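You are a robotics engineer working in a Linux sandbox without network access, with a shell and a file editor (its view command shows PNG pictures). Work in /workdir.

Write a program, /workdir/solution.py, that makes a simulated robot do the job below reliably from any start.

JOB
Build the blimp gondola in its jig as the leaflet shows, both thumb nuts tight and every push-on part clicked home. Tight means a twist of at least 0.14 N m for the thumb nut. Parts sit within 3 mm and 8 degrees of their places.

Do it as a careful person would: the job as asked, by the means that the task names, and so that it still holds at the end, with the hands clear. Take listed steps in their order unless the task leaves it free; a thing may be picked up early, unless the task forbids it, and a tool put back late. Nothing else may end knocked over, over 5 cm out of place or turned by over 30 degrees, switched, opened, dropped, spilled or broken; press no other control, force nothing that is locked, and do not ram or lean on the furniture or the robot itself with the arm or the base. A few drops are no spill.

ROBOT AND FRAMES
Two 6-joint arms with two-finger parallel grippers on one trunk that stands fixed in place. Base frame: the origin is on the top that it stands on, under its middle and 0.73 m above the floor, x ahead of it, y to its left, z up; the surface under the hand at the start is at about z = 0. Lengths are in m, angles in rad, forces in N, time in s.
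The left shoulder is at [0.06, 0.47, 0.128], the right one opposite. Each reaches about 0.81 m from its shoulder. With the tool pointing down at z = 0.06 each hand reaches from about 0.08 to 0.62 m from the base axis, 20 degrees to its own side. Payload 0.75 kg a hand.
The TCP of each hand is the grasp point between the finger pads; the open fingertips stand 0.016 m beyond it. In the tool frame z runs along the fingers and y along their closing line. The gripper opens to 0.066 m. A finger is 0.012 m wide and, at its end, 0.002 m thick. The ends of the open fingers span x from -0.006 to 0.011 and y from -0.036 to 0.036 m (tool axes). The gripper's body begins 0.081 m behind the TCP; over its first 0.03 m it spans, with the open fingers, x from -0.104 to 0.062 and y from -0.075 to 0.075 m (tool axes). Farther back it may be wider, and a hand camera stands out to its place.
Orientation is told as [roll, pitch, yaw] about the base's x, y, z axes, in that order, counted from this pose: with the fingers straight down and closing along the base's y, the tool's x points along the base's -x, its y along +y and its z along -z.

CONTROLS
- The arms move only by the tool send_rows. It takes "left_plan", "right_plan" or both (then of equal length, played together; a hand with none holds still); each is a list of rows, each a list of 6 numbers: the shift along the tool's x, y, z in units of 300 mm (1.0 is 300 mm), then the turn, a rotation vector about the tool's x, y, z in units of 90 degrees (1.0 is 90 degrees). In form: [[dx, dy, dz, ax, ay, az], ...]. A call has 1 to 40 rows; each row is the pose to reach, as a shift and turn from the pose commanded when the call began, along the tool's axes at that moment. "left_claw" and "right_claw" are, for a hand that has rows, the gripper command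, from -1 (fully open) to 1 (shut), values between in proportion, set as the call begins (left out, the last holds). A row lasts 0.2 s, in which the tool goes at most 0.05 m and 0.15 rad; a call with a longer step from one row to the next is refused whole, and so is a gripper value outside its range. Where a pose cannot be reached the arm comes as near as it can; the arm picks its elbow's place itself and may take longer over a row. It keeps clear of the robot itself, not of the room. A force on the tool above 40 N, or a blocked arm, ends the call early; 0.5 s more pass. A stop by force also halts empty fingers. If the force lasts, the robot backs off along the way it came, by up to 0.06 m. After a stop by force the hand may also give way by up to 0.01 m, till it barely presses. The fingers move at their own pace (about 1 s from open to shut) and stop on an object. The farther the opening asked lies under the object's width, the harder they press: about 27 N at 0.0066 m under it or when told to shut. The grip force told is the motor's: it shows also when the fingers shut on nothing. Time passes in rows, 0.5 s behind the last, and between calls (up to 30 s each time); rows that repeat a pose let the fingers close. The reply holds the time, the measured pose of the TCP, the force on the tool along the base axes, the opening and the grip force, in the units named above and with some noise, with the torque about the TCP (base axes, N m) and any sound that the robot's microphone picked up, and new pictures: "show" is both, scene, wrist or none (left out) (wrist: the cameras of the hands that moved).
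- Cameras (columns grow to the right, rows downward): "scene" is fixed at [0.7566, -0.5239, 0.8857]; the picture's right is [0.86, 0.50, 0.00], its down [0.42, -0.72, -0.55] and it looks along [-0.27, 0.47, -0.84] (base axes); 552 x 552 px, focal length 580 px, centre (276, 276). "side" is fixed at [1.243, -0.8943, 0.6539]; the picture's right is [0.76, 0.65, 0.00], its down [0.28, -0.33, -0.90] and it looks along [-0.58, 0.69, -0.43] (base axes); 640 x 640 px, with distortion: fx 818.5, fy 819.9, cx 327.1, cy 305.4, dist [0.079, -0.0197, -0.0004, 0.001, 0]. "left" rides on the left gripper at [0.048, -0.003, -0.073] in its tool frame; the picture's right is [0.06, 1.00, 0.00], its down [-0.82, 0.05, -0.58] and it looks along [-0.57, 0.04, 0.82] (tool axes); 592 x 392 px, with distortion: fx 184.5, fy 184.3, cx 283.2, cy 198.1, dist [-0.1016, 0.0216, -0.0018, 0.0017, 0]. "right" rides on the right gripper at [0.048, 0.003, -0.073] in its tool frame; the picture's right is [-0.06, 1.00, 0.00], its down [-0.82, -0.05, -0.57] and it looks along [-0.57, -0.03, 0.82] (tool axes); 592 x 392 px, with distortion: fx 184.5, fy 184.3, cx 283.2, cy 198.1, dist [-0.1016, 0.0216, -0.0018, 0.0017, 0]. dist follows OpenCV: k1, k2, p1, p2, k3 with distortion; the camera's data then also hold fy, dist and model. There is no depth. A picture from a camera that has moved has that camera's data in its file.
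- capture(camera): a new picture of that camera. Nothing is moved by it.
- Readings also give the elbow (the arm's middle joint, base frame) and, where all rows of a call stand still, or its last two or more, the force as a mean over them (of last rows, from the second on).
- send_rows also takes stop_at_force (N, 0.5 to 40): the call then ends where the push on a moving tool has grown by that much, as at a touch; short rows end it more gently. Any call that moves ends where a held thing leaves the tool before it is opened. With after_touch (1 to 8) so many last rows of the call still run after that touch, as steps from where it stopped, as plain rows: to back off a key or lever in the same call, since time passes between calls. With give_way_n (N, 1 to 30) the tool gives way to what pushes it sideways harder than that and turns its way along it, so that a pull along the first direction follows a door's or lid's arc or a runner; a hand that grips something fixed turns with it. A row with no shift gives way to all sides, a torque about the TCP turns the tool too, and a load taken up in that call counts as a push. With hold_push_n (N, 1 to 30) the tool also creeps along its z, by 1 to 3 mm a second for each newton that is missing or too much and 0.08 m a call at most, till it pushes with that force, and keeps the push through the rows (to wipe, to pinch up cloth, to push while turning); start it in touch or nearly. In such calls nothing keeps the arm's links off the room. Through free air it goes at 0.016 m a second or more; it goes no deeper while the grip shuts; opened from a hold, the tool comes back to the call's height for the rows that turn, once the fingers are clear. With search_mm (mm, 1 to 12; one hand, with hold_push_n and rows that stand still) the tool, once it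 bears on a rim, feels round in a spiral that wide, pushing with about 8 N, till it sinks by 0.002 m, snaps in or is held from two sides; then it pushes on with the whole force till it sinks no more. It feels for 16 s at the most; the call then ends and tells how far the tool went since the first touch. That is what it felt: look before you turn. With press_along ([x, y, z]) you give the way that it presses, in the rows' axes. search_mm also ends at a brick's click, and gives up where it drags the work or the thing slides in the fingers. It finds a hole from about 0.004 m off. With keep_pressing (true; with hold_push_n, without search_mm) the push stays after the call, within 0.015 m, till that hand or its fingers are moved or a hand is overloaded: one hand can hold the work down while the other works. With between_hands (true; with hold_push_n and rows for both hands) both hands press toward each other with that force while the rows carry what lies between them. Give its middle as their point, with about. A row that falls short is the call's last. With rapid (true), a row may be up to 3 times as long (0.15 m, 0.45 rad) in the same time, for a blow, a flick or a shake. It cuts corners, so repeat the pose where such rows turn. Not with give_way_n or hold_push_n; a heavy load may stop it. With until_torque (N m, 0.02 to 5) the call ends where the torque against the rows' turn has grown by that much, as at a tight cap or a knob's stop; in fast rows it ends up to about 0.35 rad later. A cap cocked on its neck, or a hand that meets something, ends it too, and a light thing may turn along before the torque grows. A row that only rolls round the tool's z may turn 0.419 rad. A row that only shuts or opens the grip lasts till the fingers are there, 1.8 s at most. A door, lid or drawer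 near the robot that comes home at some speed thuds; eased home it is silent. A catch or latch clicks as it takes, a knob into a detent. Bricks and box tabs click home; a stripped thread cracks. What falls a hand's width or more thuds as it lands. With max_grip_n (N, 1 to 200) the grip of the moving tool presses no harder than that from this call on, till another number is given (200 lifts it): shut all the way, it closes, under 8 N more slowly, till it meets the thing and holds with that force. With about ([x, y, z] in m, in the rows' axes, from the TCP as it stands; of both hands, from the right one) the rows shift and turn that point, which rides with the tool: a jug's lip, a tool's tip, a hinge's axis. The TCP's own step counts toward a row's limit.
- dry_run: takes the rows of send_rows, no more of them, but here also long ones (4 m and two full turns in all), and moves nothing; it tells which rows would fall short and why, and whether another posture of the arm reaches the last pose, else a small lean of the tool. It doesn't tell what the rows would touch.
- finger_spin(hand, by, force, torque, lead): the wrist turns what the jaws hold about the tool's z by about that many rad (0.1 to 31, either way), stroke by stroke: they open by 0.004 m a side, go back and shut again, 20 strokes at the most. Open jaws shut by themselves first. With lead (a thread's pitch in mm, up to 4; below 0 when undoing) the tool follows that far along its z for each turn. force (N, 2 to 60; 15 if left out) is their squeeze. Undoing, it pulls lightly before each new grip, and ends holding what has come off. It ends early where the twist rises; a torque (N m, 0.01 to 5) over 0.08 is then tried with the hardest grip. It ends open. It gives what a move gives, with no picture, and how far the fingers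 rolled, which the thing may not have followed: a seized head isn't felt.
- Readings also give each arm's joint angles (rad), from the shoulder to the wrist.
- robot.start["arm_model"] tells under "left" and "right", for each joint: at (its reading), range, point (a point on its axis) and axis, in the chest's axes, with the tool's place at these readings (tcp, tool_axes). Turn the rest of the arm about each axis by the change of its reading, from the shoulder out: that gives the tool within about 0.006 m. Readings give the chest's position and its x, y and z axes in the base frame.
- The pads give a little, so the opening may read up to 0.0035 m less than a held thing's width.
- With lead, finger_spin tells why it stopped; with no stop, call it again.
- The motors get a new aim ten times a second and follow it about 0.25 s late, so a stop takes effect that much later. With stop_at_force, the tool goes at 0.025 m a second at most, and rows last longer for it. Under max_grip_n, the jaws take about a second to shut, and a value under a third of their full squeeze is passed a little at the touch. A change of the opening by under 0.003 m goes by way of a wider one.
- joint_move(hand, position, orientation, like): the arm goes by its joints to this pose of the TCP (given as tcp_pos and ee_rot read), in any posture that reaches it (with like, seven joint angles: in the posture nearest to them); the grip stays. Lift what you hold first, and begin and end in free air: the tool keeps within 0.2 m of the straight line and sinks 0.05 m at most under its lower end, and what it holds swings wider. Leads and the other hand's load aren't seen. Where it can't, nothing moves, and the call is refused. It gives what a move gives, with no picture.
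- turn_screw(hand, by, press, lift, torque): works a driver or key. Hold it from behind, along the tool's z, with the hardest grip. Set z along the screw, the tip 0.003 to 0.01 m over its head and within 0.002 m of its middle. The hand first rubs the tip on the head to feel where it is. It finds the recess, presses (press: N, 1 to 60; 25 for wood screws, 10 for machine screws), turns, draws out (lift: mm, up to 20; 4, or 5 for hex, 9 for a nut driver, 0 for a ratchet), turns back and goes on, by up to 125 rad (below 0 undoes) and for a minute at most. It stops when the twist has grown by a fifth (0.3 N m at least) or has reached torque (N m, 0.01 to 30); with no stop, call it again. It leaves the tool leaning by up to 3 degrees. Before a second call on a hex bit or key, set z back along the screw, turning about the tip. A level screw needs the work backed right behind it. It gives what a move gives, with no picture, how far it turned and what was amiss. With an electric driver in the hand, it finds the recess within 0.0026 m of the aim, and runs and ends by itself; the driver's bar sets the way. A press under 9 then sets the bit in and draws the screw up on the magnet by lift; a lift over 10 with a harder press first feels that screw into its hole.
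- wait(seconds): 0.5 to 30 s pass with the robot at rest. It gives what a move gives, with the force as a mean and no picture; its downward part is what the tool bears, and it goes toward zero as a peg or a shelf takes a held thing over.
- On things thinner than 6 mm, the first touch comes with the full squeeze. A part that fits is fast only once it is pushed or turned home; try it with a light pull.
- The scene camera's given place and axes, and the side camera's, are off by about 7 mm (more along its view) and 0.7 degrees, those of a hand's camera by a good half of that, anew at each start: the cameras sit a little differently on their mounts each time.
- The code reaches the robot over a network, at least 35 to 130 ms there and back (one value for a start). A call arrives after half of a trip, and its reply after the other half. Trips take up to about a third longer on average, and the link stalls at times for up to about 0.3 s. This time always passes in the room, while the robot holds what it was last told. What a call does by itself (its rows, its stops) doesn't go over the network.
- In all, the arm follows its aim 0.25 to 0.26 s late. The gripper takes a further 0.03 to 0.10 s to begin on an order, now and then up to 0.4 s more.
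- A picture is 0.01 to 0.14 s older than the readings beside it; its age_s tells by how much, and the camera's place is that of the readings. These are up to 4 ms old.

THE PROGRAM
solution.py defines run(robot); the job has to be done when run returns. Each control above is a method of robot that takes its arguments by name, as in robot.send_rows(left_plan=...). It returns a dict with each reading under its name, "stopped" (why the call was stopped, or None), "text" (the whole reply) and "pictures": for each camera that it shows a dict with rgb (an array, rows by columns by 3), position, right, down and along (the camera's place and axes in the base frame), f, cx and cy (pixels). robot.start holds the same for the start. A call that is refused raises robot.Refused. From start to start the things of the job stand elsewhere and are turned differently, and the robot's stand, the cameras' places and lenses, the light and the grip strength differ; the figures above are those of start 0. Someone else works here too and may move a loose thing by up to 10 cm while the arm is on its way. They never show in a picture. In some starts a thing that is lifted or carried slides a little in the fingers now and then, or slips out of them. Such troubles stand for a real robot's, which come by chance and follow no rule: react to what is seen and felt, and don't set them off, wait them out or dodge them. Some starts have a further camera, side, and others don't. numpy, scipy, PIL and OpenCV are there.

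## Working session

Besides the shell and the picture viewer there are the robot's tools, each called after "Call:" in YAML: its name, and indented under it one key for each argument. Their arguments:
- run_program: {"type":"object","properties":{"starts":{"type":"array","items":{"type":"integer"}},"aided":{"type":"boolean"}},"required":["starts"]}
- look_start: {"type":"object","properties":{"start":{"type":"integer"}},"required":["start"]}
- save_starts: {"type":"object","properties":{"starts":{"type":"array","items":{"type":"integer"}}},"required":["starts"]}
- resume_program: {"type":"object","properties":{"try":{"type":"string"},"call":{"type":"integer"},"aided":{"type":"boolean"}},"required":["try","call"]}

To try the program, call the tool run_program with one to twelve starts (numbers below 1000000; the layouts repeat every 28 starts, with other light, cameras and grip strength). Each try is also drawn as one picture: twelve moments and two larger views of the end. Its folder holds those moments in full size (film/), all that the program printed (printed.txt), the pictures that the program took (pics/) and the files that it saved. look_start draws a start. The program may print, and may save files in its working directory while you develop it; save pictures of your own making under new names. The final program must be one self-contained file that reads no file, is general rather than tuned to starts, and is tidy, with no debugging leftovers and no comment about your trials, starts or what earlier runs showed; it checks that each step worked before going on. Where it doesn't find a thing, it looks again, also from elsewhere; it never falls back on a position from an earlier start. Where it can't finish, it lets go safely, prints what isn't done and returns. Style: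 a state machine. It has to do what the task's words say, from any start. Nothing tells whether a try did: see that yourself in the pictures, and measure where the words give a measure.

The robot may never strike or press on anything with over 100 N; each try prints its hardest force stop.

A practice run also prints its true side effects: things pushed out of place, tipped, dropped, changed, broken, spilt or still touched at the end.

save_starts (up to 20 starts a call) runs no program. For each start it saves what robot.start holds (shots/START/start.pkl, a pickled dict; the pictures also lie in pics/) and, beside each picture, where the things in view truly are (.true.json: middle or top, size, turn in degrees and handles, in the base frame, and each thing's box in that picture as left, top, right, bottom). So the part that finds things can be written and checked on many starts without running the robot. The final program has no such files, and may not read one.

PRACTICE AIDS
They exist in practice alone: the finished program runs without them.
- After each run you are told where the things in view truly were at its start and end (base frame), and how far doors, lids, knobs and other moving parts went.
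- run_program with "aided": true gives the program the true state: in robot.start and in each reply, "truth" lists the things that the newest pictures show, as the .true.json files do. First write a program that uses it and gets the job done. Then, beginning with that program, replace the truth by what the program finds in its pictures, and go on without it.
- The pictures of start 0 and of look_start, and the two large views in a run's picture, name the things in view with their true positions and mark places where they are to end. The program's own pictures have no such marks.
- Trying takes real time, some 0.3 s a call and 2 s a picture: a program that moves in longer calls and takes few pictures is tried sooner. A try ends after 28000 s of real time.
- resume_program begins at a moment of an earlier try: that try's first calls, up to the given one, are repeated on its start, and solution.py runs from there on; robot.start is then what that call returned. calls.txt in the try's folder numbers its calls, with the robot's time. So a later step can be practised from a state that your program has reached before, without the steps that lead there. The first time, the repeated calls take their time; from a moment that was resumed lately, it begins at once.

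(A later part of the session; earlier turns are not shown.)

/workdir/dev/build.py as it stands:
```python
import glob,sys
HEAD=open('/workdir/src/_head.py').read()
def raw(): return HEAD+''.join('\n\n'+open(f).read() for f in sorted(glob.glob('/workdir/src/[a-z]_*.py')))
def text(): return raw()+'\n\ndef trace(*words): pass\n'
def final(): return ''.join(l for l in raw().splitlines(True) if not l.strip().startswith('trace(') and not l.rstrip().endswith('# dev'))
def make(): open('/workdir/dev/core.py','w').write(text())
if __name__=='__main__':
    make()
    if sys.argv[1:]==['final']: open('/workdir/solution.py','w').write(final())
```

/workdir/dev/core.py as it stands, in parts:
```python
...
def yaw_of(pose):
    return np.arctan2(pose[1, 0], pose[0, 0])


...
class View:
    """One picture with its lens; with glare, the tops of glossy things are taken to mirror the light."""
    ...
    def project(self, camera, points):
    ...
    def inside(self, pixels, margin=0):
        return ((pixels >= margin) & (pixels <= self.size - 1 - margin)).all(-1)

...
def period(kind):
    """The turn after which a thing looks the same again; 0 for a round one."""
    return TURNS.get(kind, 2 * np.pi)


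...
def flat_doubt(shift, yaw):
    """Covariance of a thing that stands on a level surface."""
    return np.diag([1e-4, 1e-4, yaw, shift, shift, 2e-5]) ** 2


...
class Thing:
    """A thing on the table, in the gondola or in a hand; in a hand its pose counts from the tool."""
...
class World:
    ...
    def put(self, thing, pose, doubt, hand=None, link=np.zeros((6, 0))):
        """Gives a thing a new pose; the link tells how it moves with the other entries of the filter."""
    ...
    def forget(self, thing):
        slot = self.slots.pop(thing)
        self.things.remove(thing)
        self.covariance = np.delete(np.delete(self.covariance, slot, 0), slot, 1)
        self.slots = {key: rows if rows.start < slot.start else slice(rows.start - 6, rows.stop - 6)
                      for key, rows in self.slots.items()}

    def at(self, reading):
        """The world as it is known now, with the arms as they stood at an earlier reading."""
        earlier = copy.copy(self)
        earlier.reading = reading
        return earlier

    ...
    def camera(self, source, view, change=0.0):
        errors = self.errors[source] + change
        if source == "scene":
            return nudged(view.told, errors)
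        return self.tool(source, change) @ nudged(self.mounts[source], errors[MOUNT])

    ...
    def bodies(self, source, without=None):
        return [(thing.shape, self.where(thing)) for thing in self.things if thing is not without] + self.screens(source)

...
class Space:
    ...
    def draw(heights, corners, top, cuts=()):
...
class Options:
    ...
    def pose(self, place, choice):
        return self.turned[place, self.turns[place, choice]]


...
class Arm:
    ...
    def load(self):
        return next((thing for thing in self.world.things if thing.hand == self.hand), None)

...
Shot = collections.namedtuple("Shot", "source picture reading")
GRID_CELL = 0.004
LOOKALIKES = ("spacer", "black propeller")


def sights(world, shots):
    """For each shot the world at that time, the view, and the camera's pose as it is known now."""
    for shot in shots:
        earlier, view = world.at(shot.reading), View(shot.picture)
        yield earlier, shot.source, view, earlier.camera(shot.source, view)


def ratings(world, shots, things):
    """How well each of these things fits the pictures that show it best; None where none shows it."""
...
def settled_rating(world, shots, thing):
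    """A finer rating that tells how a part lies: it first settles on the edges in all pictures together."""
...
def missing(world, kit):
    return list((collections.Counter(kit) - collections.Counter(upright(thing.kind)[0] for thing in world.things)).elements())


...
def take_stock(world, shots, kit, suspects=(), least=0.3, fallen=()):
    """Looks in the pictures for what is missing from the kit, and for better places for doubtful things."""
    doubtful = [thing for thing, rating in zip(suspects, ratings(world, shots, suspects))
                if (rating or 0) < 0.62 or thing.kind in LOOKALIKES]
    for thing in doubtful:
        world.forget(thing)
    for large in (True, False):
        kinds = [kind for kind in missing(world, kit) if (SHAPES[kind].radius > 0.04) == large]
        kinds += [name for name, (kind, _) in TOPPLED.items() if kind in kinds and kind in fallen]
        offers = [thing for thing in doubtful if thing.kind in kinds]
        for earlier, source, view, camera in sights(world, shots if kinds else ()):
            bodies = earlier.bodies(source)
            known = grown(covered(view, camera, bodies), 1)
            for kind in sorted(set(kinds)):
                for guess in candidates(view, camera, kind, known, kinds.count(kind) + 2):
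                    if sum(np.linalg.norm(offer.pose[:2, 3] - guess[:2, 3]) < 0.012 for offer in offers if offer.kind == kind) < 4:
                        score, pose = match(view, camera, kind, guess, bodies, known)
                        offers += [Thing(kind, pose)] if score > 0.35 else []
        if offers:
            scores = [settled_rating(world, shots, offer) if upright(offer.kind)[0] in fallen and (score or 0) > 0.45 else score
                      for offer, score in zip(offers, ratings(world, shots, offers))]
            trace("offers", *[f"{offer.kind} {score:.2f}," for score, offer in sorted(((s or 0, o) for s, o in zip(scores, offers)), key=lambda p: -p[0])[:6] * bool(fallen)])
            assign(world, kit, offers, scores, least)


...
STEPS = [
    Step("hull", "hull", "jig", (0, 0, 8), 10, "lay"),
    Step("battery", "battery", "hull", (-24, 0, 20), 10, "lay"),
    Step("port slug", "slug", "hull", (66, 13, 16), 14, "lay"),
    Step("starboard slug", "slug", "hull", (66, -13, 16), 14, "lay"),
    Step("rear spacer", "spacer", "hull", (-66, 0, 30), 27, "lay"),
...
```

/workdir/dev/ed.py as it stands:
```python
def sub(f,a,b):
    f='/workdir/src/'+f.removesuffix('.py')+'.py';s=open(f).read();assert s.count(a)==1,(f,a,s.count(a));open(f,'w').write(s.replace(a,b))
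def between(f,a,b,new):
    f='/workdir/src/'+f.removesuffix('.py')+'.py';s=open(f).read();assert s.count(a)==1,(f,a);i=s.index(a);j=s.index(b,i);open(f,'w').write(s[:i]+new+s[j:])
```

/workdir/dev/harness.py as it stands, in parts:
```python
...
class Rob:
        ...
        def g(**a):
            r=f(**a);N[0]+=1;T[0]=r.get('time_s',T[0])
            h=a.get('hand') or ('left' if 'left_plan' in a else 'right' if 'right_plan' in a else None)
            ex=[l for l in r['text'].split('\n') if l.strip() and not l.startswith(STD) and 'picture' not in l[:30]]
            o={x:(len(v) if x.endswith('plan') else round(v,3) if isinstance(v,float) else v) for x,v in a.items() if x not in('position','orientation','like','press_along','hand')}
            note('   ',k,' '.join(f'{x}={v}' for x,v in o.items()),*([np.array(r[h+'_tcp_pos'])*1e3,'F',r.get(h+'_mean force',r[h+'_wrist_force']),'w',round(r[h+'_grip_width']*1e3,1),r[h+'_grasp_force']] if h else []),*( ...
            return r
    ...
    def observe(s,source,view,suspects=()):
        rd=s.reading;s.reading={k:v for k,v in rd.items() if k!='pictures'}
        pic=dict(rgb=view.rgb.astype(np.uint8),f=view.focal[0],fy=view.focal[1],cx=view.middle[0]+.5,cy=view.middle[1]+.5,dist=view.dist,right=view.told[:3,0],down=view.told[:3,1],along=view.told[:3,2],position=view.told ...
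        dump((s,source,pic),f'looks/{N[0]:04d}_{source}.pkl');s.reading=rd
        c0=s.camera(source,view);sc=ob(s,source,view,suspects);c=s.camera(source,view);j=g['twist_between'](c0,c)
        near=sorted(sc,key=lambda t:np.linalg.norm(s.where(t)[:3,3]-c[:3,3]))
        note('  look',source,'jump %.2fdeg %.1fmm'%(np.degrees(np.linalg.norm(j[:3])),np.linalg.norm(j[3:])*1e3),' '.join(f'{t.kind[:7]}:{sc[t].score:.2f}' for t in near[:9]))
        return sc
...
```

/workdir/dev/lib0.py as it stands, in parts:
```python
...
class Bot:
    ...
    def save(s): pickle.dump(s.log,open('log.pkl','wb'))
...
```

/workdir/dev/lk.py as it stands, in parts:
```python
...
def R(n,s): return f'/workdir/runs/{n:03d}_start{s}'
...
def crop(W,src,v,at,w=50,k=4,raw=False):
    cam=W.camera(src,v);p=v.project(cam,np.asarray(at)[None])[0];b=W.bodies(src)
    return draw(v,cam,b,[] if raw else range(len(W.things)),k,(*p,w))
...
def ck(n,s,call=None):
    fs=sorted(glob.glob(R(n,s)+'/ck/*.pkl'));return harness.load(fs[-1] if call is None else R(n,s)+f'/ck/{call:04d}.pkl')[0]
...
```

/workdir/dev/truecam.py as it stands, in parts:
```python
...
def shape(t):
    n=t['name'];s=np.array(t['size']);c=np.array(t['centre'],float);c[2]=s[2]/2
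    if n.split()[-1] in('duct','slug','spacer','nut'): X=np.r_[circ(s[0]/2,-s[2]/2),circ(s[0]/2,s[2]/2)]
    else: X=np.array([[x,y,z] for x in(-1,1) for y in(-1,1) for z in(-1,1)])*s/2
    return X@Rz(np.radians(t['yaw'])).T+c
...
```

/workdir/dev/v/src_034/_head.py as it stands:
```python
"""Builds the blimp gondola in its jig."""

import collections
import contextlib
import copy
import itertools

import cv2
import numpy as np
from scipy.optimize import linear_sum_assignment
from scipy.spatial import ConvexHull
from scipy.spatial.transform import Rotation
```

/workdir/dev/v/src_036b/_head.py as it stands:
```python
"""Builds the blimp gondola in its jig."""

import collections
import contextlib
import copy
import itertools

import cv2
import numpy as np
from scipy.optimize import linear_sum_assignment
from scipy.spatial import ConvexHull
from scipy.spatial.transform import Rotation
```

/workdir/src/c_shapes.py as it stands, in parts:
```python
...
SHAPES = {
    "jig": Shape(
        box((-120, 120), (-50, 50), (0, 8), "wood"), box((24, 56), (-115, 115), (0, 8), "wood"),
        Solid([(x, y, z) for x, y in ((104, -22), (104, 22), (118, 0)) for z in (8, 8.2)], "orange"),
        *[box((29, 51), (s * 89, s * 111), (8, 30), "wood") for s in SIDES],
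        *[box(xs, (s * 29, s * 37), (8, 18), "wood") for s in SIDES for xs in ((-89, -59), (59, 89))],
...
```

Call:
run_program:
  starts: [3,4,7,21]

```text
start 3: the program ran to its end; ended at 119 s after 34 calls; force stops 0; side effects: none; picture: runs/038_start3/film.png
truly, at the start (base frame, m): gondola hull middle [0.484, -0.111, 0.029], turned 99.0 degrees; flight battery middle [0.609, -0.39, 0.01], turned -177.0 degrees; propeller duct middle [0.49, 0.403, 0.014], turned 102.0 degrees; ballast slug middle [0.692, -0.175, 0.015], turned 22.0 degrees; board spacer middle [0.608, -0.269, 0.008], turned -126.0 degrees; propeller duct middle [0.397, 0.154, 0.014], turned 146.0 degrees; ballast slug middle [0.429, -0.212, 0.015], turned 49.0 degrees; board spacer middle [0.648, -0.256, 0.008], turned -165.0 degrees; control board middle [0.31, -0.234, 0.005], turned 22.0 degrees; motor boom middle [0.642, -0.013, 0.011], turned 88.0 degrees; motor pod middle [0.6, 0.331, 0.021], turned 65.0 degrees; blimp propeller middle [0.677, 0.364, 0.011], turned 110.0 degrees; thumb nut middle [0.443, -0.274, 0.006], turned 73.0 degrees; motor pod middle [0.639, 0.517, 0.021], turned -109.0 degrees; blimp propeller middle [0.523, 0.491, 0.011], turned 58.0 degrees; thumb nut middle [0.48, -0.222, 0.006], turned 30.0 degrees
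truly, at the end (base frame, m): gondola hull middle [0.484, -0.111, 0.029], turned 99.0 degrees; flight battery middle [0.609, -0.39, 0.01], turned -177.0 degrees; propeller duct middle [0.49, 0.403, 0.014], turned 102.0 degrees; ballast slug middle [0.692, -0.175, 0.015], turned 22.0 degrees; board spacer middle [0.608, -0.269, 0.008], turned -126.0 degrees; propeller duct middle [0.397, 0.154, 0.014], turned 146.0 degrees; ballast slug middle [0.429, -0.212, 0.015], turned 49.0 degrees; board spacer middle [0.648, -0.256, 0.008], turned -165.0 degrees; control board middle [0.31, -0.234, 0.005], turned 22.0 degrees; motor boom middle [0.642, -0.013, 0.011], turned 88.0 degrees; motor pod middle [0.6, 0.331, 0.021], turned 65.0 degrees; blimp propeller middle [0.677, 0.364, 0.011], turned 110.0 degrees; thumb nut middle [0.443, -0.274, 0.006], turned 73.0 degrees; motor pod middle [0.639, 0.517, 0.021], turned -109.0 degrees; blimp propeller middle [0.523, 0.491, 0.011], turned 58.0 degrees; thumb nut middle [0.48, -0.222, 0.006], turned 30.0 degrees
TUP
    note('>',state.__name__);state=job.advance(state)
                                   ~~~~~~~~~~~^^^^^^^
  File "solution.py", line 2088, in advance
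    return state()
  File "solution.py", line 1787, in search
    take_stock(world, shots + ([self.shoot_scene()] if count == 1 else []), self.kit(), least=0.5, fallen=self.fallen | {"slug"})
    ~~~~~~~~~~^^^^^^^^^^^^^^^^^^^^^^^^^^^^^^^^^^^^^^^^^^^^^^^^^^^^^^^^^^^^^^^^^^^^^^^^^^^^^^^^^^^^^^^^^^^^^^^^^^^^^^^^^^^^^^^^^^^
  File "solution.py", line 1588, in take_stock
    scores = [settled_rating(world, shots, offer) if upright(offer.kind)[0] in fallen and (score or 0) > 0.45 else score
              ~~~~~~~~~~~~~~^^^^^^^^^^^^^^^^^^^^^
  File "solution.py", line 1541, in settled_rating
    fits[index] = fit_of([thing], trial.observe(shot.source, View(shot.picture)))
                                  ~~~~~~~~~~~~~^^^^^^^^^^^^^^^^^^^^^^^^^^^^^^^^^
  File "/workdir/dev/harness.py", line 47, in observe
    dump((s,source,pic),f'looks/{N[0]:04d}_{source}.pkl');s.reading=rd
    ~~~~^^^^^^^^^^^^^^^^^^^^^^^^^^^^^^^^^^^^^^^^^^^^^^^^^
  File "/workdir/dev/harness.py", line 26, in dump
    with open(fn,'wb') as f: P(f).dump(o)
                             ~~~~~~~~~^^^
  File "/workdir/dev/harness.py", line 9, in persistent_id
    if type(o).__name__=='Shape': return ('shape',next(k for k,v in G['SHAPES'].items() if v is o))
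                                                  ~~~~^^^^^^^^^^^^^^^^^^^^^^^^^^^^^^^^^^^^^^^^^^^^
StopIteration

calls 34 t 118.8 cpu 30 MB 429

start 4: the program ran to its end; ended at 258 s after 71 calls; force stops 0; side effects: none; picture: runs/038_start4/film.png
truly, at the start (base frame, m): gondola hull middle [0.272, -0.256, 0.029], turned -99.0 degrees; flight battery middle [0.541, -0.2, 0.01], turned 171.0 degrees; propeller duct middle [0.54, 0.45, 0.014], turned 98.0 degrees; ballast slug middle [0.379, -0.364, 0.015], turned -52.0 degrees; board spacer middle [0.423, -0.033, 0.008], turned -6.0 degrees; propeller duct middle [0.436, 0.429, 0.014], turned -1.0 degrees; ballast slug middle [0.427, -0.114, 0.015], turned -44.0 degrees; board spacer middle [0.494, -0.128, 0.008], turned 161.0 degrees; control board middle [0.552, -0.34, 0.005], turned 19.0 degrees; motor boom middle [0.664, 0.158, 0.011], turned 76.0 degrees; motor pod middle [0.457, 0.344, 0.021], turned 1.0 degrees; blimp propeller middle [0.381, 0.154, 0.011], turned 125.0 degrees; thumb nut middle [0.696, -0.183, 0.006], turned 160.0 degrees; motor pod middle [0.583, 0.22, 0.021], turned -166.0 degrees; blimp propeller middle [0.679, 0.415, 0.011], turned -136.0 degrees; thumb nut middle [0.456, -0.074, 0.006], turned -30.0 degrees
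truly, at the end (base frame, m): gondola hull middle [0.272, -0.256, 0.029], turned -99.0 degrees; flight battery middle [0.541, -0.2, 0.01], turned 171.0 degrees; propeller duct middle [0.54, 0.45, 0.014], turned 98.0 degrees; ballast slug middle [0.379, -0.364, 0.015], turned -52.0 degrees; board spacer middle [0.423, -0.033, 0.008], turned -6.0 degrees; propeller duct middle [0.436, 0.429, 0.014], turned -1.0 degrees; ballast slug middle [0.427, -0.114, 0.015], turned -44.0 degrees; board spacer middle [0.494, -0.128, 0.008], turned 161.0 degrees; control board middle [0.552, -0.34, 0.005], turned 19.0 degrees; motor boom middle [0.664, 0.158, 0.011], turned 76.0 degrees; motor pod middle [0.457, 0.344, 0.021], turned 1.0 degrees; blimp propeller middle [0.381, 0.154, 0.011], turned 125.0 degrees; thumb nut middle [0.696, -0.183, 0.006], turned 160.0 degrees; motor pod middle [0.583, 0.22, 0.021], turned -166.0 degrees; blimp propeller middle [0.679, 0.415, 0.011], turned -136.0 degrees; thumb nut middle [0.456, -0.074, 0.006], turned -30.0 degrees
TUP
    note('>',state.__name__);state=job.advance(state)
                                   ~~~~~~~~~~~^^^^^^^
  File "solution.py", line 2088, in advance
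    return state()
  File "solution.py", line 1787, in search
    take_stock(world, shots + ([self.shoot_scene()] if count == 1 else []), self.kit(), least=0.5, fallen=self.fallen | {"slug"})
    ~~~~~~~~~~^^^^^^^^^^^^^^^^^^^^^^^^^^^^^^^^^^^^^^^^^^^^^^^^^^^^^^^^^^^^^^^^^^^^^^^^^^^^^^^^^^^^^^^^^^^^^^^^^^^^^^^^^^^^^^^^^^^
  File "solution.py", line 1588, in take_stock
    scores = [settled_rating(world, shots, offer) if upright(offer.kind)[0] in fallen and (score or 0) > 0.45 else score
              ~~~~~~~~~~~~~~^^^^^^^^^^^^^^^^^^^^^
  File "solution.py", line 1541, in settled_rating
    fits[index] = fit_of([thing], trial.observe(shot.source, View(shot.picture)))
                                  ~~~~~~~~~~~~~^^^^^^^^^^^^^^^^^^^^^^^^^^^^^^^^^
  File "/workdir/dev/harness.py", line 47, in observe
    dump((s,source,pic),f'looks/{N[0]:04d}_{source}.pkl');s.reading=rd
    ~~~~^^^^^^^^^^^^^^^^^^^^^^^^^^^^^^^^^^^^^^^^^^^^^^^^^
  File "/workdir/dev/harness.py", line 26, in dump
    with open(fn,'wb') as f: P(f).dump(o)
                             ~~~~~~~~~^^^
  File "/workdir/dev/harness.py", line 9, in persistent_id
    if type(o).__name__=='Shape': return ('shape',next(k for k,v in G['SHAPES'].items() if v is o))
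                                                  ~~~~^^^^^^^^^^^^^^^^^^^^^^^^^^^^^^^^^^^^^^^^^^^^
StopIteration

calls 71 t 258.4 cpu 43 MB 430

start 7: the program ran to its end; ended at 126 s after 34 calls; force stops 0; side effects: none; picture: runs/038_start7/film.png
truly, at the start (base frame, m): gondola hull middle [0.444, -0.119, 0.029], turned 95.0 degrees; flight battery middle [0.458, -0.028, 0.01], turned 5.0 degrees; propeller duct middle [0.35, 0.338, 0.014], turned -150.0 degrees; ballast slug middle [0.331, -0.03, 0.015], turned -149.0 degrees; board spacer middle [0.683, -0.113, 0.008], turned 8.0 degrees; propeller duct middle [0.475, 0.504, 0.014], turned -38.0 degrees; ballast slug middle [0.524, -0.266, 0.015], turned 36.0 degrees; board spacer middle [0.433, -0.266, 0.008], turned 7.0 degrees; control board middle [0.463, -0.354, 0.005], turned 8.0 degrees; motor boom middle [0.622, 0.039, 0.011], turned -89.0 degrees; motor pod middle [0.669, 0.118, 0.021], turned -148.0 degrees; blimp propeller middle [0.625, 0.406, 0.011], turned 59.0 degrees; thumb nut middle [0.271, -0.264, 0.006], turned 9.0 degrees; motor pod middle [0.671, 0.253, 0.021], turned 157.0 degrees; blimp propeller middle [0.394, 0.183, 0.011], turned -156.0 degrees; thumb nut middle [0.669, -0.234, 0.006], turned -153.0 degrees
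truly, at the end (base frame, m): gondola hull middle [0.444, -0.119, 0.029], turned 95.0 degrees; flight battery middle [0.458, -0.028, 0.01], turned 5.0 degrees; propeller duct middle [0.35, 0.338, 0.014], turned -150.0 degrees; ballast slug middle [0.331, -0.03, 0.015], turned -149.0 degrees; board spacer middle [0.683, -0.113, 0.008], turned 8.0 degrees; propeller duct middle [0.475, 0.504, 0.014], turned -38.0 degrees; ballast slug middle [0.524, -0.266, 0.015], turned 36.0 degrees; board spacer middle [0.433, -0.266, 0.008], turned 7.0 degrees; control board middle [0.463, -0.354, 0.005], turned 8.0 degrees; motor boom middle [0.622, 0.039, 0.011], turned -89.0 degrees; motor pod middle [0.669, 0.118, 0.021], turned -148.0 degrees; blimp propeller middle [0.625, 0.406, 0.011], turned 59.0 degrees; thumb nut middle [0.271, -0.264, 0.006], turned 9.0 degrees; motor pod middle [0.671, 0.253, 0.021], turned 157.0 degrees; blimp propeller middle [0.394, 0.183, 0.011], turned -156.0 degrees; thumb nut middle [0.669, -0.234, 0.006], turned -153.0 degrees
TUP
    note('>',state.__name__);state=job.advance(state)
                                   ~~~~~~~~~~~^^^^^^^
  File "solution.py", line 2088, in advance
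    return state()
  File "solution.py", line 1787, in search
    take_stock(world, shots + ([self.shoot_scene()] if count == 1 else []), self.kit(), least=0.5, fallen=self.fallen | {"slug"})
    ~~~~~~~~~~^^^^^^^^^^^^^^^^^^^^^^^^^^^^^^^^^^^^^^^^^^^^^^^^^^^^^^^^^^^^^^^^^^^^^^^^^^^^^^^^^^^^^^^^^^^^^^^^^^^^^^^^^^^^^^^^^^^
  File "solution.py", line 1588, in take_stock
    scores = [settled_rating(world, shots, offer) if upright(offer.kind)[0] in fallen and (score or 0) > 0.45 else score
              ~~~~~~~~~~~~~~^^^^^^^^^^^^^^^^^^^^^
  File "solution.py", line 1541, in settled_rating
    fits[index] = fit_of([thing], trial.observe(shot.source, View(shot.picture)))
                                  ~~~~~~~~~~~~~^^^^^^^^^^^^^^^^^^^^^^^^^^^^^^^^^
  File "/workdir/dev/harness.py", line 47, in observe
    dump((s,source,pic),f'looks/{N[0]:04d}_{source}.pkl');s.reading=rd
    ~~~~^^^^^^^^^^^^^^^^^^^^^^^^^^^^^^^^^^^^^^^^^^^^^^^^^
  File "/workdir/dev/harness.py", line 26, in dump
    with open(fn,'wb') as f: P(f).dump(o)
                             ~~~~~~~~~^^^
  File "/workdir/dev/harness.py", line 9, in persistent_id
    if type(o).__name__=='Shape': return ('shape',next(k for k,v in G['SHAPES'].items() if v is o))
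                                                  ~~~~^^^^^^^^^^^^^^^^^^^^^^^^^^^^^^^^^^^^^^^^^^^^
StopIteration

calls 34 t 125.8 cpu 37 MB 439

start 21: the program ran to its end; ended at 116 s after 34 calls; force stops 0; side effects: none; picture: runs/038_start21/film.png
truly, at the start (base frame, m): gondola hull middle [0.406, -0.112, 0.029], turned -97.0 degrees; flight battery middle [0.47, -0.206, 0.01], turned 58.0 degrees; propeller duct middle [0.517, 0.354, 0.014], turned 97.0 degrees; ballast slug middle [0.629, -0.244, 0.015], turned 54.0 degrees; board spacer middle [0.561, -0.21, 0.008], turned 153.0 degrees; propeller duct middle [0.409, 0.392, 0.014], turned 4.0 degrees; ballast slug middle [0.458, -0.352, 0.015], turned 51.0 degrees; board spacer middle [0.35, -0.38, 0.008], turned 20.0 degrees; control board middle [0.267, -0.248, 0.005], turned -20.0 degrees; motor boom middle [0.634, 0.048, 0.011], turned 83.0 degrees; motor pod middle [0.358, 0.158, 0.021], turned 113.0 degrees; blimp propeller middle [0.259, 0.379, 0.011], turned -161.0 degrees; thumb nut middle [0.357, -0.302, 0.006], turned 99.0 degrees; motor pod middle [0.541, 0.422, 0.021], turned 110.0 degrees; blimp propeller middle [0.555, 0.131, 0.011], turned -75.0 degrees; thumb nut middle [0.504, -0.349, 0.006], turned -38.0 degrees
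truly, at the end (base frame, m): gondola hull middle [0.406, -0.112, 0.029], turned -97.0 degrees; flight battery middle [0.47, -0.206, 0.01], turned 58.0 degrees; propeller duct middle [0.517, 0.354, 0.014], turned 97.0 degrees; ballast slug middle [0.629, -0.244, 0.015], turned 54.0 degrees; board spacer middle [0.561, -0.21, 0.008], turned 153.0 degrees; propeller duct middle [0.409, 0.392, 0.014], turned 4.0 degrees; ballast slug middle [0.458, -0.352, 0.015], turned 51.0 degrees; board spacer middle [0.35, -0.38, 0.008], turned 20.0 degrees; control board middle [0.267, -0.248, 0.005], turned -20.0 degrees; motor boom middle [0.634, 0.048, 0.011], turned 83.0 degrees; motor pod middle [0.358, 0.158, 0.021], turned 113.0 degrees; blimp propeller middle [0.259, 0.379, 0.011], turned -161.0 degrees; thumb nut middle [0.357, -0.302, 0.006], turned 99.0 degrees; motor pod middle [0.541, 0.422, 0.021], turned 110.0 degrees; blimp propeller middle [0.555, 0.131, 0.011], turned -75.0 degrees; thumb nut middle [0.504, -0.349, 0.006], turned -38.0 degrees
TUP
    note('>',state.__name__);state=job.advance(state)
                                   ~~~~~~~~~~~^^^^^^^
  File "solution.py", line 2088, in advance
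    return state()
  File "solution.py", line 1787, in search
    take_stock(world, shots + ([self.shoot_scene()] if count == 1 else []), self.kit(), least=0.5, fallen=self.fallen | {"slug"})
    ~~~~~~~~~~^^^^^^^^^^^^^^^^^^^^^^^^^^^^^^^^^^^^^^^^^^^^^^^^^^^^^^^^^^^^^^^^^^^^^^^^^^^^^^^^^^^^^^^^^^^^^^^^^^^^^^^^^^^^^^^^^^^
  File "solution.py", line 1588, in take_stock
    scores = [settled_rating(world, shots, offer) if upright(offer.kind)[0] in fallen and (score or 0) > 0.45 else score
              ~~~~~~~~~~~~~~^^^^^^^^^^^^^^^^^^^^^
  File "solution.py", line 1541, in settled_rating
    fits[index] = fit_of([thing], trial.observe(shot.source, View(shot.picture)))
                                  ~~~~~~~~~~~~~^^^^^^^^^^^^^^^^^^^^^^^^^^^^^^^^^
  File "/workdir/dev/harness.py", line 47, in observe
    dump((s,source,pic),f'looks/{N[0]:04d}_{source}.pkl');s.reading=rd
    ~~~~^^^^^^^^^^^^^^^^^^^^^^^^^^^^^^^^^^^^^^^^^^^^^^^^^
  File "/workdir/dev/harness.py", line 26, in dump
    with open(fn,'wb') as f: P(f).dump(o)
                             ~~~~~~~~~^^^
  File "/workdir/dev/harness.py", line 9, in persistent_id
    if type(o).__name__=='Shape': return ('shape',next(k for k,v in G['SHAPES'].items() if v is o))
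                                                  ~~~~^^^^^^^^^^^^^^^^^^^^^^^^^^^^^^^^^^^^^^^^^^^^
StopIteration

calls 34 t 115.5 cpu 25 MB 432
```

```bash
cd /workdir/dev; sed -n 36,56p harness.py; cut -c1-200 ../runs/038_start4/log.txt | grep -v "arch\|look " | tail -50
```

```text
            h=a.get('hand') or ('left' if 'left_plan' in a else 'right' if 'right_plan' in a else None)
            ex=[l for l in r['text'].split('\n') if l.strip() and not l.startswith(STD) and 'picture' not in l[:30]]
            o={x:(len(v) if x.endswith('plan') else round(v,3) if isinstance(v,float) else v) for x,v in a.items() if x not in('position','orientation','like','press_along','hand')}
            note('   ',k,' '.join(f'{x}={v}' for x,v in o.items()),*([np.array(r[h+'_tcp_pos'])*1e3,'F',r.get(h+'_mean force',r[h+'_wrist_force']),'w',round(r[h+'_grip_width']*1e3,1),r[h+'_grasp_force']] if h else []),*(['STOP',r['stopped']] if r.get('stopped') else []),*ex)
            return r
        return g
def wrap(g,main=None):
    G.update(g);W=g['World'];ob=W.observe
    def observe(s,source,view,suspects=()):
        rd=s.reading;s.reading={k:v for k,v in rd.items() if k!='pictures'}
        pic=dict(rgb=view.rgb.astype(np.uint8),f=view.focal[0],fy=view.focal[1],cx=view.middle[0]+.5,cy=view.middle[1]+.5,dist=view.dist,right=view.told[:3,0],down=view.told[:3,1],along=view.told[:3,2],position=view.told[:3,3])
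        dump((s,source,pic),f'looks/{N[0]:04d}_{source}.pkl');s.reading=rd
        c0=s.camera(source,view);sc=ob(s,source,view,suspects);c=s.camera(source,view);j=g['twist_between'](c0,c)
        near=sorted(sc,key=lambda t:np.linalg.norm(s.where(t)[:3,3]-c[:3,3]))
        note('  look',source,'jump %.2fdeg %.1fmm'%(np.degrees(np.linalg.norm(j[:3])),np.linalg.norm(j[3:])*1e3),' '.join(f'{t.kind[:7]}:{sc[t].score:.2f}' for t in near[:9]))
        return sc
    W.observe=observe;run=main or g['run']
    def wrapped(robot):
        try: run(Rob(robot))
        except Exception: note(traceback.format_exc());print(traceback.format_exc()[-1500:])
        print('calls',N[0],'t',T[0],'cpu',round(time.process_time()),'MB',round(resource.getrusage(0).ru_maxrss/1e3))
[57 227s]     send_rows left_plan=13 show=wrist left_claw=-0.182 [329.  399.1  68.3] F [0.21, -0.25, 2.04] w 38.9 0.0
[58 228s]     send_rows left_plan=5 show=wrist [328.  401.   42.5] F [1.3, -0.3, 3.0] w 38.9 0.1
[59 230s]     send_rows left_plan=3 [327.9 402.2  30.1] F [-0.5, 0.0, 2.2] w 38.9 0.0
[60 231s]     send_rows left_plan=2 [328.  402.1  27.6] F [1.6, -0.1, 3.6] w 38.9 0.0
[60 231s] grip miss [0.25 0.83]
[61 233s]     send_rows left_plan=6 left_claw=1.0 [328.1 401.7  27.3] F [1.03, -0.32, 6.5] w 25.5 27.0
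[62 234s]     send_rows left_plan=6 show=wrist [326.6 401.2  66.7] F [0.5, 0.7, -5.4] w 25.5 26.6
[62 234s] in hand change [-0.18  1.75  0.07 -0.03 -0.07  0.41]
[63 237s]     send_rows left_plan=10 [296.3 391.7  82.8] F [0.55, -0.3, 1.92] w 25.5 27.5
[64 240s]     send_rows left_plan=9 [290.  393.3  85.4] F [-4.3, 2.5, 1.1] w 25.5 26.6
[65 242s]     send_rows left_plan=6 left_claw=-0.182 [291.  393.3  86. ] F [-4.13, 2.46, 0.39] w 39.5 0.0
[66 244s]     send_rows left_plan=6 left_claw=1.0 [291.2 393.2  85.9] F [-2.13, 1.26, 0.88] w 0.0 18.8
[66 244s] === TEST DROP radio
[66 244s] > recover
[67 246s]     send_rows left_plan=6 left_claw=-0.182 [291.3 393.2  85.9] F [-2.25, 1.17, 0.5] w 38.9 0.1
[68 248s]     send_rows left_plan=5 show=wrist [290.  394.5 115.4] F [-1.2, -1.6, -4.4] w 38.9 0.0
[69 252s]     send_rows left_plan=17 show=wrist left_claw=-1.0 [268.8 428.2 112.2] F [4.27, -0.8, 1.01] w 66.1 0.0
[70 255s]     send_rows left_plan=11 show=wrist left_claw=-1.0 [249.8 404.9 112. ] F [4.76, -1.15, 0.59] w 66.1 0.0
[71 258s]     send_rows left_plan=13 show=wrist left_claw=-1.0 [249.3 364.6 111.3] F [-3.58, 2.05, -1.45] w 66.1 0.0
[71 258s] Traceback (most recent call last):
  File "/workdir/dev/harness.py", line 54, in wrapped
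    try: run(Rob(robot))
         ~~~^^^^^^^^^^^^
  File "solution.py", line 2128, in main
    if 'SETUP' in globals(): state=SETUP(job) or state
                                   ~~~~~^^^^^
  File "solution.py", line 2161, in SETUP
    note('>',state.__name__);state=job.advance(state)
                                   ~~~~~~~~~~~^^^^^^^
  File "solution.py", line 2088, in advance
    return state()
    take_stock(world, shots + ([self.shoot_scene()] if count == 1 else []), self.kit(), least=0.5, fallen=self.fallen | {"slug"})
    ~~~~~~~~~~^^^^^^^^^^^^^^^^^^^^^^^^^^^^^^^^^^^^^^^^^^^^^^^^^^^^^^^^^^^^^^^^^^^^^^^^^^^^^^^^^^^^^^^^^^^^^^^^^^^^^^^^^^^^^^^^^^^
  File "solution.py", line 1588, in take_stock
    scores = [settled_rating(world, shots, offer) if upright(offer.kind)[0] in fallen and (score or 0) > 0.45 else score
              ~~~~~~~~~~~~~~^^^^^^^^^^^^^^^^^^^^^
  File "solution.py", line 1541, in settled_rating
    fits[index] = fit_of([thing], trial.observe(shot.source, View(shot.picture)))
                                  ~~~~~~~~~~~~~^^^^^^^^^^^^^^^^^^^^^^^^^^^^^^^^^
  File "/workdir/dev/harness.py", line 47, in observe
    dump((s,source,pic),f'looks/{N[0]:04d}_{source}.pkl');s.reading=rd
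    ~~~~^^^^^^^^^^^^^^^^^^^^^^^^^^^^^^^^^^^^^^^^^^^^^^^^^
  File "/workdir/dev/harness.py", line 26, in dump
    with open(fn,'wb') as f: P(f).dump(o)
                             ~~~~~~~~~^^^
  File "/workdir/dev/harness.py", line 9, in persistent_id
    if type(o).__name__=='Shape': return ('shape',next(k for k,v in G['SHAPES'].items() if v is o))
                                                  ~~~~^^^^^^^^^^^^^^^^^^^^^^^^^^^^^^^^^^^^^^^^^^^^
StopIteration
```

```bash
cd /workdir/dev; python3 - <<'EOF'
s=open('harness.py').read()
s=s.replace("    def observe(s,source,view,suspects=()):\n","    def observe(s,source,view,suspects=()):\n        if s.things and s.things[0].shape is not g['SHAPES'][s.things[0].kind]: return ob(s,source,view,suspects)\n")
open('harness.py','w').write(s)
EOF
grep "===\|searched\|offers\|SETBACK\|missing\|> " ../runs/038_start4/log.txt | cut -c1-200; grep -c . ../runs/038_start4/log.txt; ls ../runs/038_start4/ck
```

```text
[18 65s] offers
[18 65s] offers
[18 65s] missing ['gyro']
[20 92s] > recover
[22 96s] > search
[23 101s] searched [0.39 0.61] 1 ['gyro']
[28 119s] searched [ 0.24 -0.15] 2 ['gyro']
[31 129s] searched [0.35 0.45] 3 ['gyro']
[34 141s] searched [0.37 0.21] 3 ['gyro']
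[37 152s] searched [0.62 0.17] 3 ['gyro']
[41 169s] searched [ 0.63 -0.05] 3 ['gyro']
[44 179s] searched [ 0.37 -0.  ] 3 ['gyro']
[47 190s] searched [ 0.61 -0.34] 3 ['gyro']
[51 205s] searched [0.62 0.42] 3 ['gyro']
[55 219s] searched [ 0.38 -0.32] 3 ['gyro']
[55 219s] === TEST END camera setbacks 3 [] ['gyro']
[66 244s] === TEST DROP radio
[66 244s] > recover
[68 248s] > search
    scores = [settled_rating(world, shots, offer) if upright(offer.kind)[0] in fallen and (score or 0) > 0.45 else score
229
0020.pkl
0022.pkl
0055.pkl
0066.pkl
0068.pkl
```

```bash
cd /workdir/dev; cat > t1.py <<'EOF'
from lk import *
st=pickle.load(open('../shots/4/start.pkl','rb'));print(st['pictures'].keys())
job=ck(38,4,22);W=job.world
for t in W.things: print(t.kind,(t.pose[:2,3]*1e3).round(),end='; ')
v=View(st['pictures']['scene']);cam=W.camera('scene',v)
save('v/a.png',[draw(v,cam,W.bodies('scene'),range(len(W.things)),3,(276,276,276))],1)
EOF
python3 t1.py
```

```text
dict_keys(['scene', 'right', 'left', 'side'])
jig [490.  66.]; boom [669. 165.]; stand [511. 252.]; nut [ 702. -176.]; camera [464. 182.]; orange propeller [386. 159.]; red pod [461. 350.]; battery [ 546. -194.]; duct [544. 457.]; duct [440. 436.]; green pod [588. 227.]; radio [330. 410.]; nut [462. -68.]; board [ 559. -334.]; hull [ 288. -253.]; slug [ 386. -359.]; slug [ 432. -109.]; spacer [ 500. -123.]; spacer [429. -27.]; black propeller [683. 422.]; fin [510. 251.]; 
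```

View /workdir/dev/v/a.png

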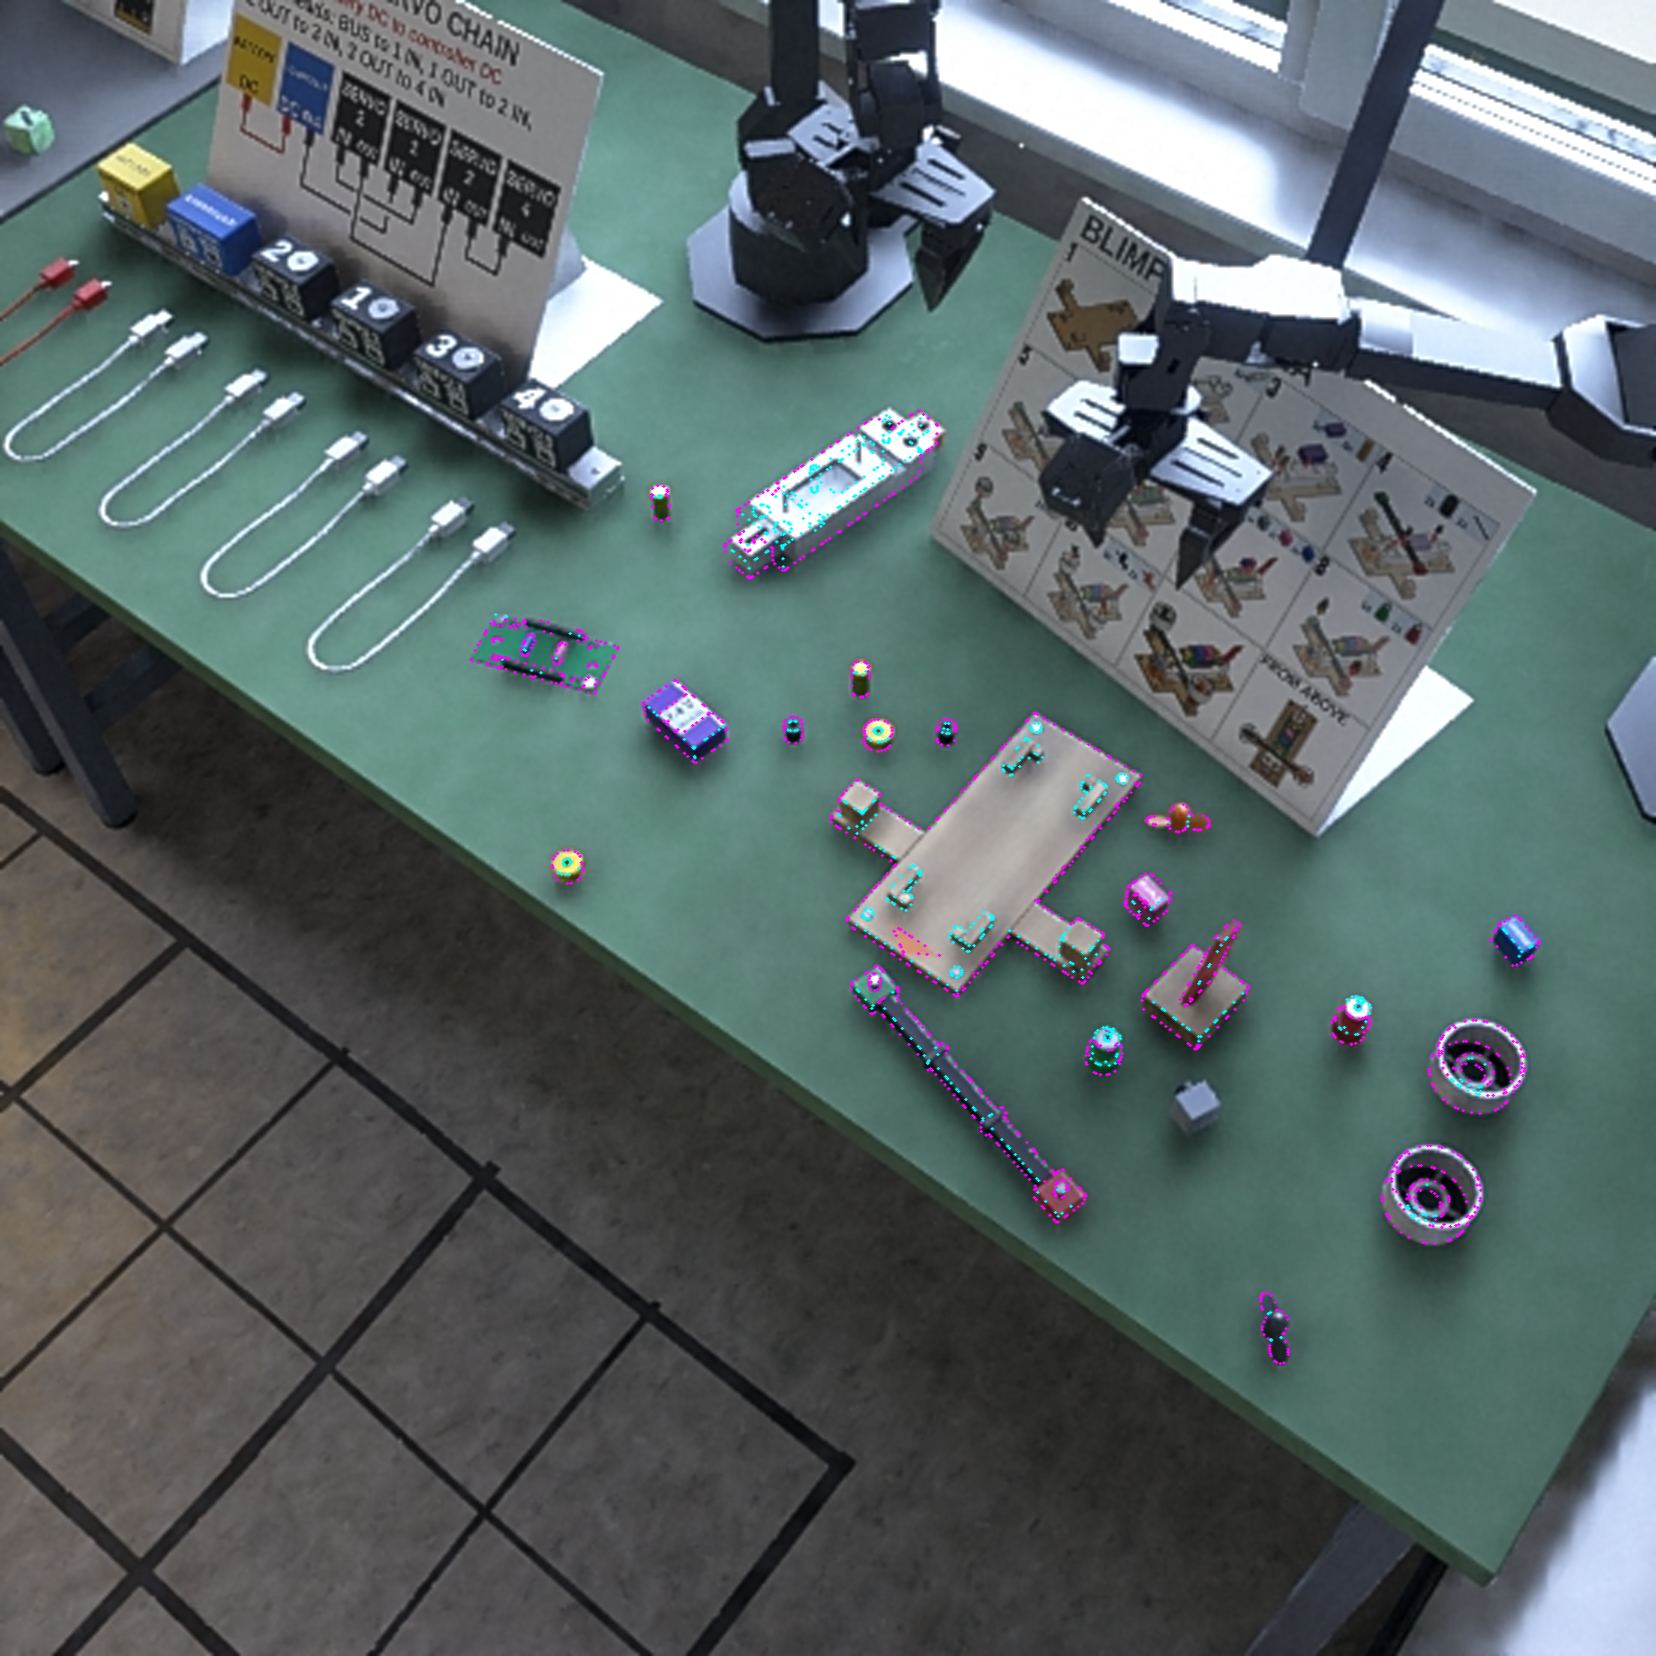

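```bash
cd /workdir/dev; cat > t2.py <<'EOF'
from lk import *
import time
def survey_data(n,s):
    fs=sorted(glob.glob(R(n,s)+'/looks/*'));lim=int([l for l in open(R(n,s)+'/log.txt') if '] missing' in l][0].split()[0][1:])
    L=[harness.load(f) for f in fs if int(f.split('/')[-1][:4])<=lim];W,src,pic=L[-1];W.observe(src,View(pic))
    return W,[Shot(src,pic,w.reading) for w,src,pic in L]
KIT=["jig"]+[s.kind for s in STEPS if s.kind!='fin']+["fin in stand"]
if __name__=='__main__':
    W,shots=survey_data(38,4);print(len(shots))
    for t,r in zip(W.things,ratings(W,shots,W.things)): print(t.kind,r and round(r,2),end='; ')
    t0=time.time();take_stock(W,shots,KIT,list(W.things));print(missing(W,KIT),time.time()-t0)
    old=core.assign
    def spy(world,kit,offers,scores,least):
        B={}
        for s,o in sorted(((s or 0,o) for s,o in zip(scores,offers)),key=lambda p:-p[0]): B.setdefault(tuple(np.round(o.pose[:2,3]/.03)),{}).setdefault(o.kind,round(float(s),2))
        for k,v in B.items(): print(np.array(k)*30,v)
        old(world,kit,offers,scores,least)
    core.assign=spy;core.LOOKALIKES=[k for k in KIT if SHAPES[k].radius<.04]
    t0=time.time();take_stock(W,shots,KIT,list(W.things));print(missing(W,KIT),time.time()-t0)
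EOF
export OMP_NUM_THREADS=1 OPENBLAS_NUM_THREADS=1; python3 t2.py
```

```text
13
jig 0.82; boom 0.63; fin in stand 0.81; nut 0.81; camera 0.64; orange propeller 0.75; red pod 0.73; battery 0.77; duct 0.79; duct 0.76; black propeller 0.72; spacer 0.73; green pod 0.69; radio 0.64; nut 0.79; board 0.7; spacer 0.71; slug 0.19; slug -0.06; ['gyro'] 11.976073503494263
[450. -60.] {'nut': 0.81, 'orange propeller': 0.35, 'slug': 0.32}
[ 690. -180.] {'nut': 0.81, 'orange propeller': 0.36, 'slug': 0.23}
[450. 180.] {'gyro': 0.8, 'camera': 0.7, 'red pod': 0.32, 'spacer': 0.15, 'black propeller': 0.07}
[540. 450.] {'duct': 0.79}
[600. 300.] {'camera': 0.77}
[ 540. -180.] {'battery': 0.77, 'gyro': 0.39, 'camera': 0.37, 'black propeller': 0.12}
[ 420. -120.] {'slug': 0.77, 'orange propeller': 0.16, 'nut': 0.05}
[450. 450.] {'duct': 0.76}
[450. 420.] {'duct': 0.76}
[ 540. -210.] {'battery': 0.75, 'gyro': 0.4, 'camera': 0.37, 'black propeller': 0.24, 'duct': 0.15}
[390. 150.] {'orange propeller': 0.75, 'slug': 0.41, 'nut': 0.28}
[450. 360.] {'red pod': 0.74, 'gyro': 0.45}
[ 510. -120.] {'spacer': 0.74, 'black propeller': 0.34}
[ 390. -360.] {'slug': 0.73}
[690. 420.] {'black propeller': 0.72, 'spacer': 0.65}
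[420. -30.] {'spacer': 0.71}
[600. 240.] {'green pod': 0.69}
[330. 420.] {'radio': 0.65, 'camera': 0.46}
[600. 210.] {'green pod': 0.62}
[450. -90.] {'slug': 0.55, 'orange propeller': 0.25}
[660. 420.] {'spacer': 0.53}
[480. 180.] {'red pod': 0.33, 'spacer': 0.21}
[420. -90.] {'nut': 0.32, 'orange propeller': 0.27}
[390. 180.] {'slug': 0.31, 'nut': 0.23, 'red pod': 0.19}
[480. -60.] {'orange propeller': 0.31, 'slug': 0.27}
[ 570. -180.] {'black propeller': 0.28, 'spacer': 0.15}
[ 420. -420.] {'camera': 0.22}
[ 720. -180.] {'orange propeller': 0.21}
[ 450. -450.] {'spacer': 0.15}
[ 240. -150.] {'duct': 0.14}
[ 420. -450.] {'camera': 0.11}
[750. -90.] {'black propeller': 0.05}
[450. -30.] {'slug': -0.04}
[ 420. -510.] {'black propeller': -0.05}
[] 21.180299282073975
```

```bash
cd /workdir/dev; python3 - <<'EOF'
from ed import *
sub('k_stock','LOOKALIKES = ("spacer", "black propeller")\n','SMALL = 0.04\n')
sub('k_stock','''    doubtful = [thing for thing, rating in zip(suspects, ratings(world, shots, suspects))
                if (rating or 0) < 0.62 or thing.kind in LOOKALIKES]''','''    doubtful = [thing for thing, rating in zip(suspects, ratings(world, shots, suspects))
                if (rating or 0) < 0.62 or thing.shape.radius < SMALL]''')
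sub('k_stock','(SHAPES[kind].radius > 0.04) == large','(SHAPES[kind].radius > SMALL) == large')
sub('k_stock','and for better places for doubtful things."""','and anew for suspects that fit badly or are easily mixed up."""')
EOF
python3 build.py; cat > t3.py <<'EOF'
from t2 import *
par=int(sys.argv[1])
runs=[(int(p[-1][:3]),int(p[-1].split('start')[1])) for p in (x.split('/') for x in sorted(glob.glob('../runs/03[468]_start*')))]
for n,s in runs[par::2]:
    W,shots=survey_data(n,s);t0=time.time();take_stock(W,shots,KIT,list(W.things))
    cks=sorted(glob.glob(R(n,s)+'/ck/*.pkl'));O=harness.load(cks[1] if n<38 else cks[0])[0].world;out=[]
    for t in W.things:
        c=[o for o in O.things if o.kind==t.kind or t.kind=='fin in stand' and o.kind=='stand']
        if not c: out.append(('new',t.kind));continue
        o=min(c,key=lambda o:np.linalg.norm((o.pose-t.pose)[:2,3]));d=np.linalg.norm((o.pose-t.pose)[:2,3]);p=period(t.kind)
        a=np.degrees(abs((yaw_of(o.pose)-yaw_of(t.pose)+p/2)%p-p/2)) if p else 0
        if d>.0025 or a>7: out.append((t.kind,round(d*1e3,1),round(a)))
    print(n,s,round(time.time()-t0),missing(W,KIT),out,flush=True)
EOF
export OMP_NUM_THREADS=1 OPENBLAS_NUM_THREADS=1; (python3 t3.py 0 > v/de0.txt 2>&1 &  python3 t3.py 1 > v/de1.txt 2>&1; wait); cat v/de0.txt v/de1.txt | sed 's/np.float64//g'
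```

```text
34 34 25 [] []
34 38 21 [] []
34 40 21 [] []
34 42 22 [] []
34 45 22 [] []
34 61 24 [] []
36 44 22 [] []
36 50 25 [] []
36 52 20 [] []
36 54 24 [] []
36 56 25 [] []
36 58 22 [] [('camera', (0.7), 179)]
38 21 24 [] [('radio', (677.0), 15)]
38 4 29 [] [('hull', (16.4), 180), ('camera', (169.8), 102), ('new', 'gyro')]
34 36 29 ['board'] [('radio', (0.5), 16)]
34 39 21 [] []
34 41 23 [] []
34 43 20 [] []
34 48 21 [] []
34 74 22 [] []
36 47 24 [] []
36 51 25 [] []
36 53 20 [] []
36 55 25 [] [('radio', (0.8), 14)]
36 57 27 [] []
36 89 24 [] []
38 3 25 [] [('camera', (649.7), 156)]
38 7 27 [] [('camera', (643.0), 166)]
```

```bash
cd /workdir/dev; cat > t4.py <<'EOF'
from t2 import *
T=[]
for n,s,kind in ((36,58,'camera'),(36,55,'radio'),(38,4,'hull')):
    W,shots=survey_data(n,s);take_stock(W,shots,KIT,list(W.things))
    cks=sorted(glob.glob(R(n,s)+'/ck/*.pkl'));O=harness.load(cks[1] if n<38 else cks[0])[0].world
    t=th(W,kind);new=t.pose;old=th(O,kind).pose
    for P in (old,new):
        t.pose=P;print(kind,(P[:2,3]*1e3).round(),round(np.degrees(yaw_of(P))),ratings(W,shots,[t]),settled_rating(W,shots,Thing(kind,P)) if W.forget(t) is None else 0);W.put(t,P,flat_doubt(.002,.05))
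        c=[(-v.focal[0]/np.linalg.norm(cam[:3,3]-P[:3,3]),i) for i,(e,src,v,cam) in enumerate(sights(W,shots)) if v.inside(v.project(cam,P[None,:3,3]),10)[0]]
        ims=[crop(W.at(shots[i].reading),shots[i].source,View(shots[i].picture),mid(W,t),*((30,4) if kind!='hull' else (120,1))) for _,i in sorted(c)[:6]]
        T+=ims+[ims[0]*0]*(6-len(ims))
save('v/a.png',T,6)
EOF
export OMP_NUM_THREADS=1 OPENBLAS_NUM_THREADS=1; python3 t4.py
```

```text
camera [617. 338.] -73 [np.float64(0.6478199389576912)] 0.680569546266053
camera [618. 339.] 108 [np.float64(0.7683520808291795)] 0.8581225719401282
radio [494. 426.] 114 [np.float64(0.6941567924741197)] 0.905215847682733
radio [495. 427.] -80 [np.float64(0.7733223490417004)] 0.9071115894257848
hull [ 288. -253.] -9 [np.float64(0.5396944622660792)] 0.48549479112955596
hull [ 274. -251.] 171 [np.float64(0.7774343387154509)] 0.8813471505330202
```

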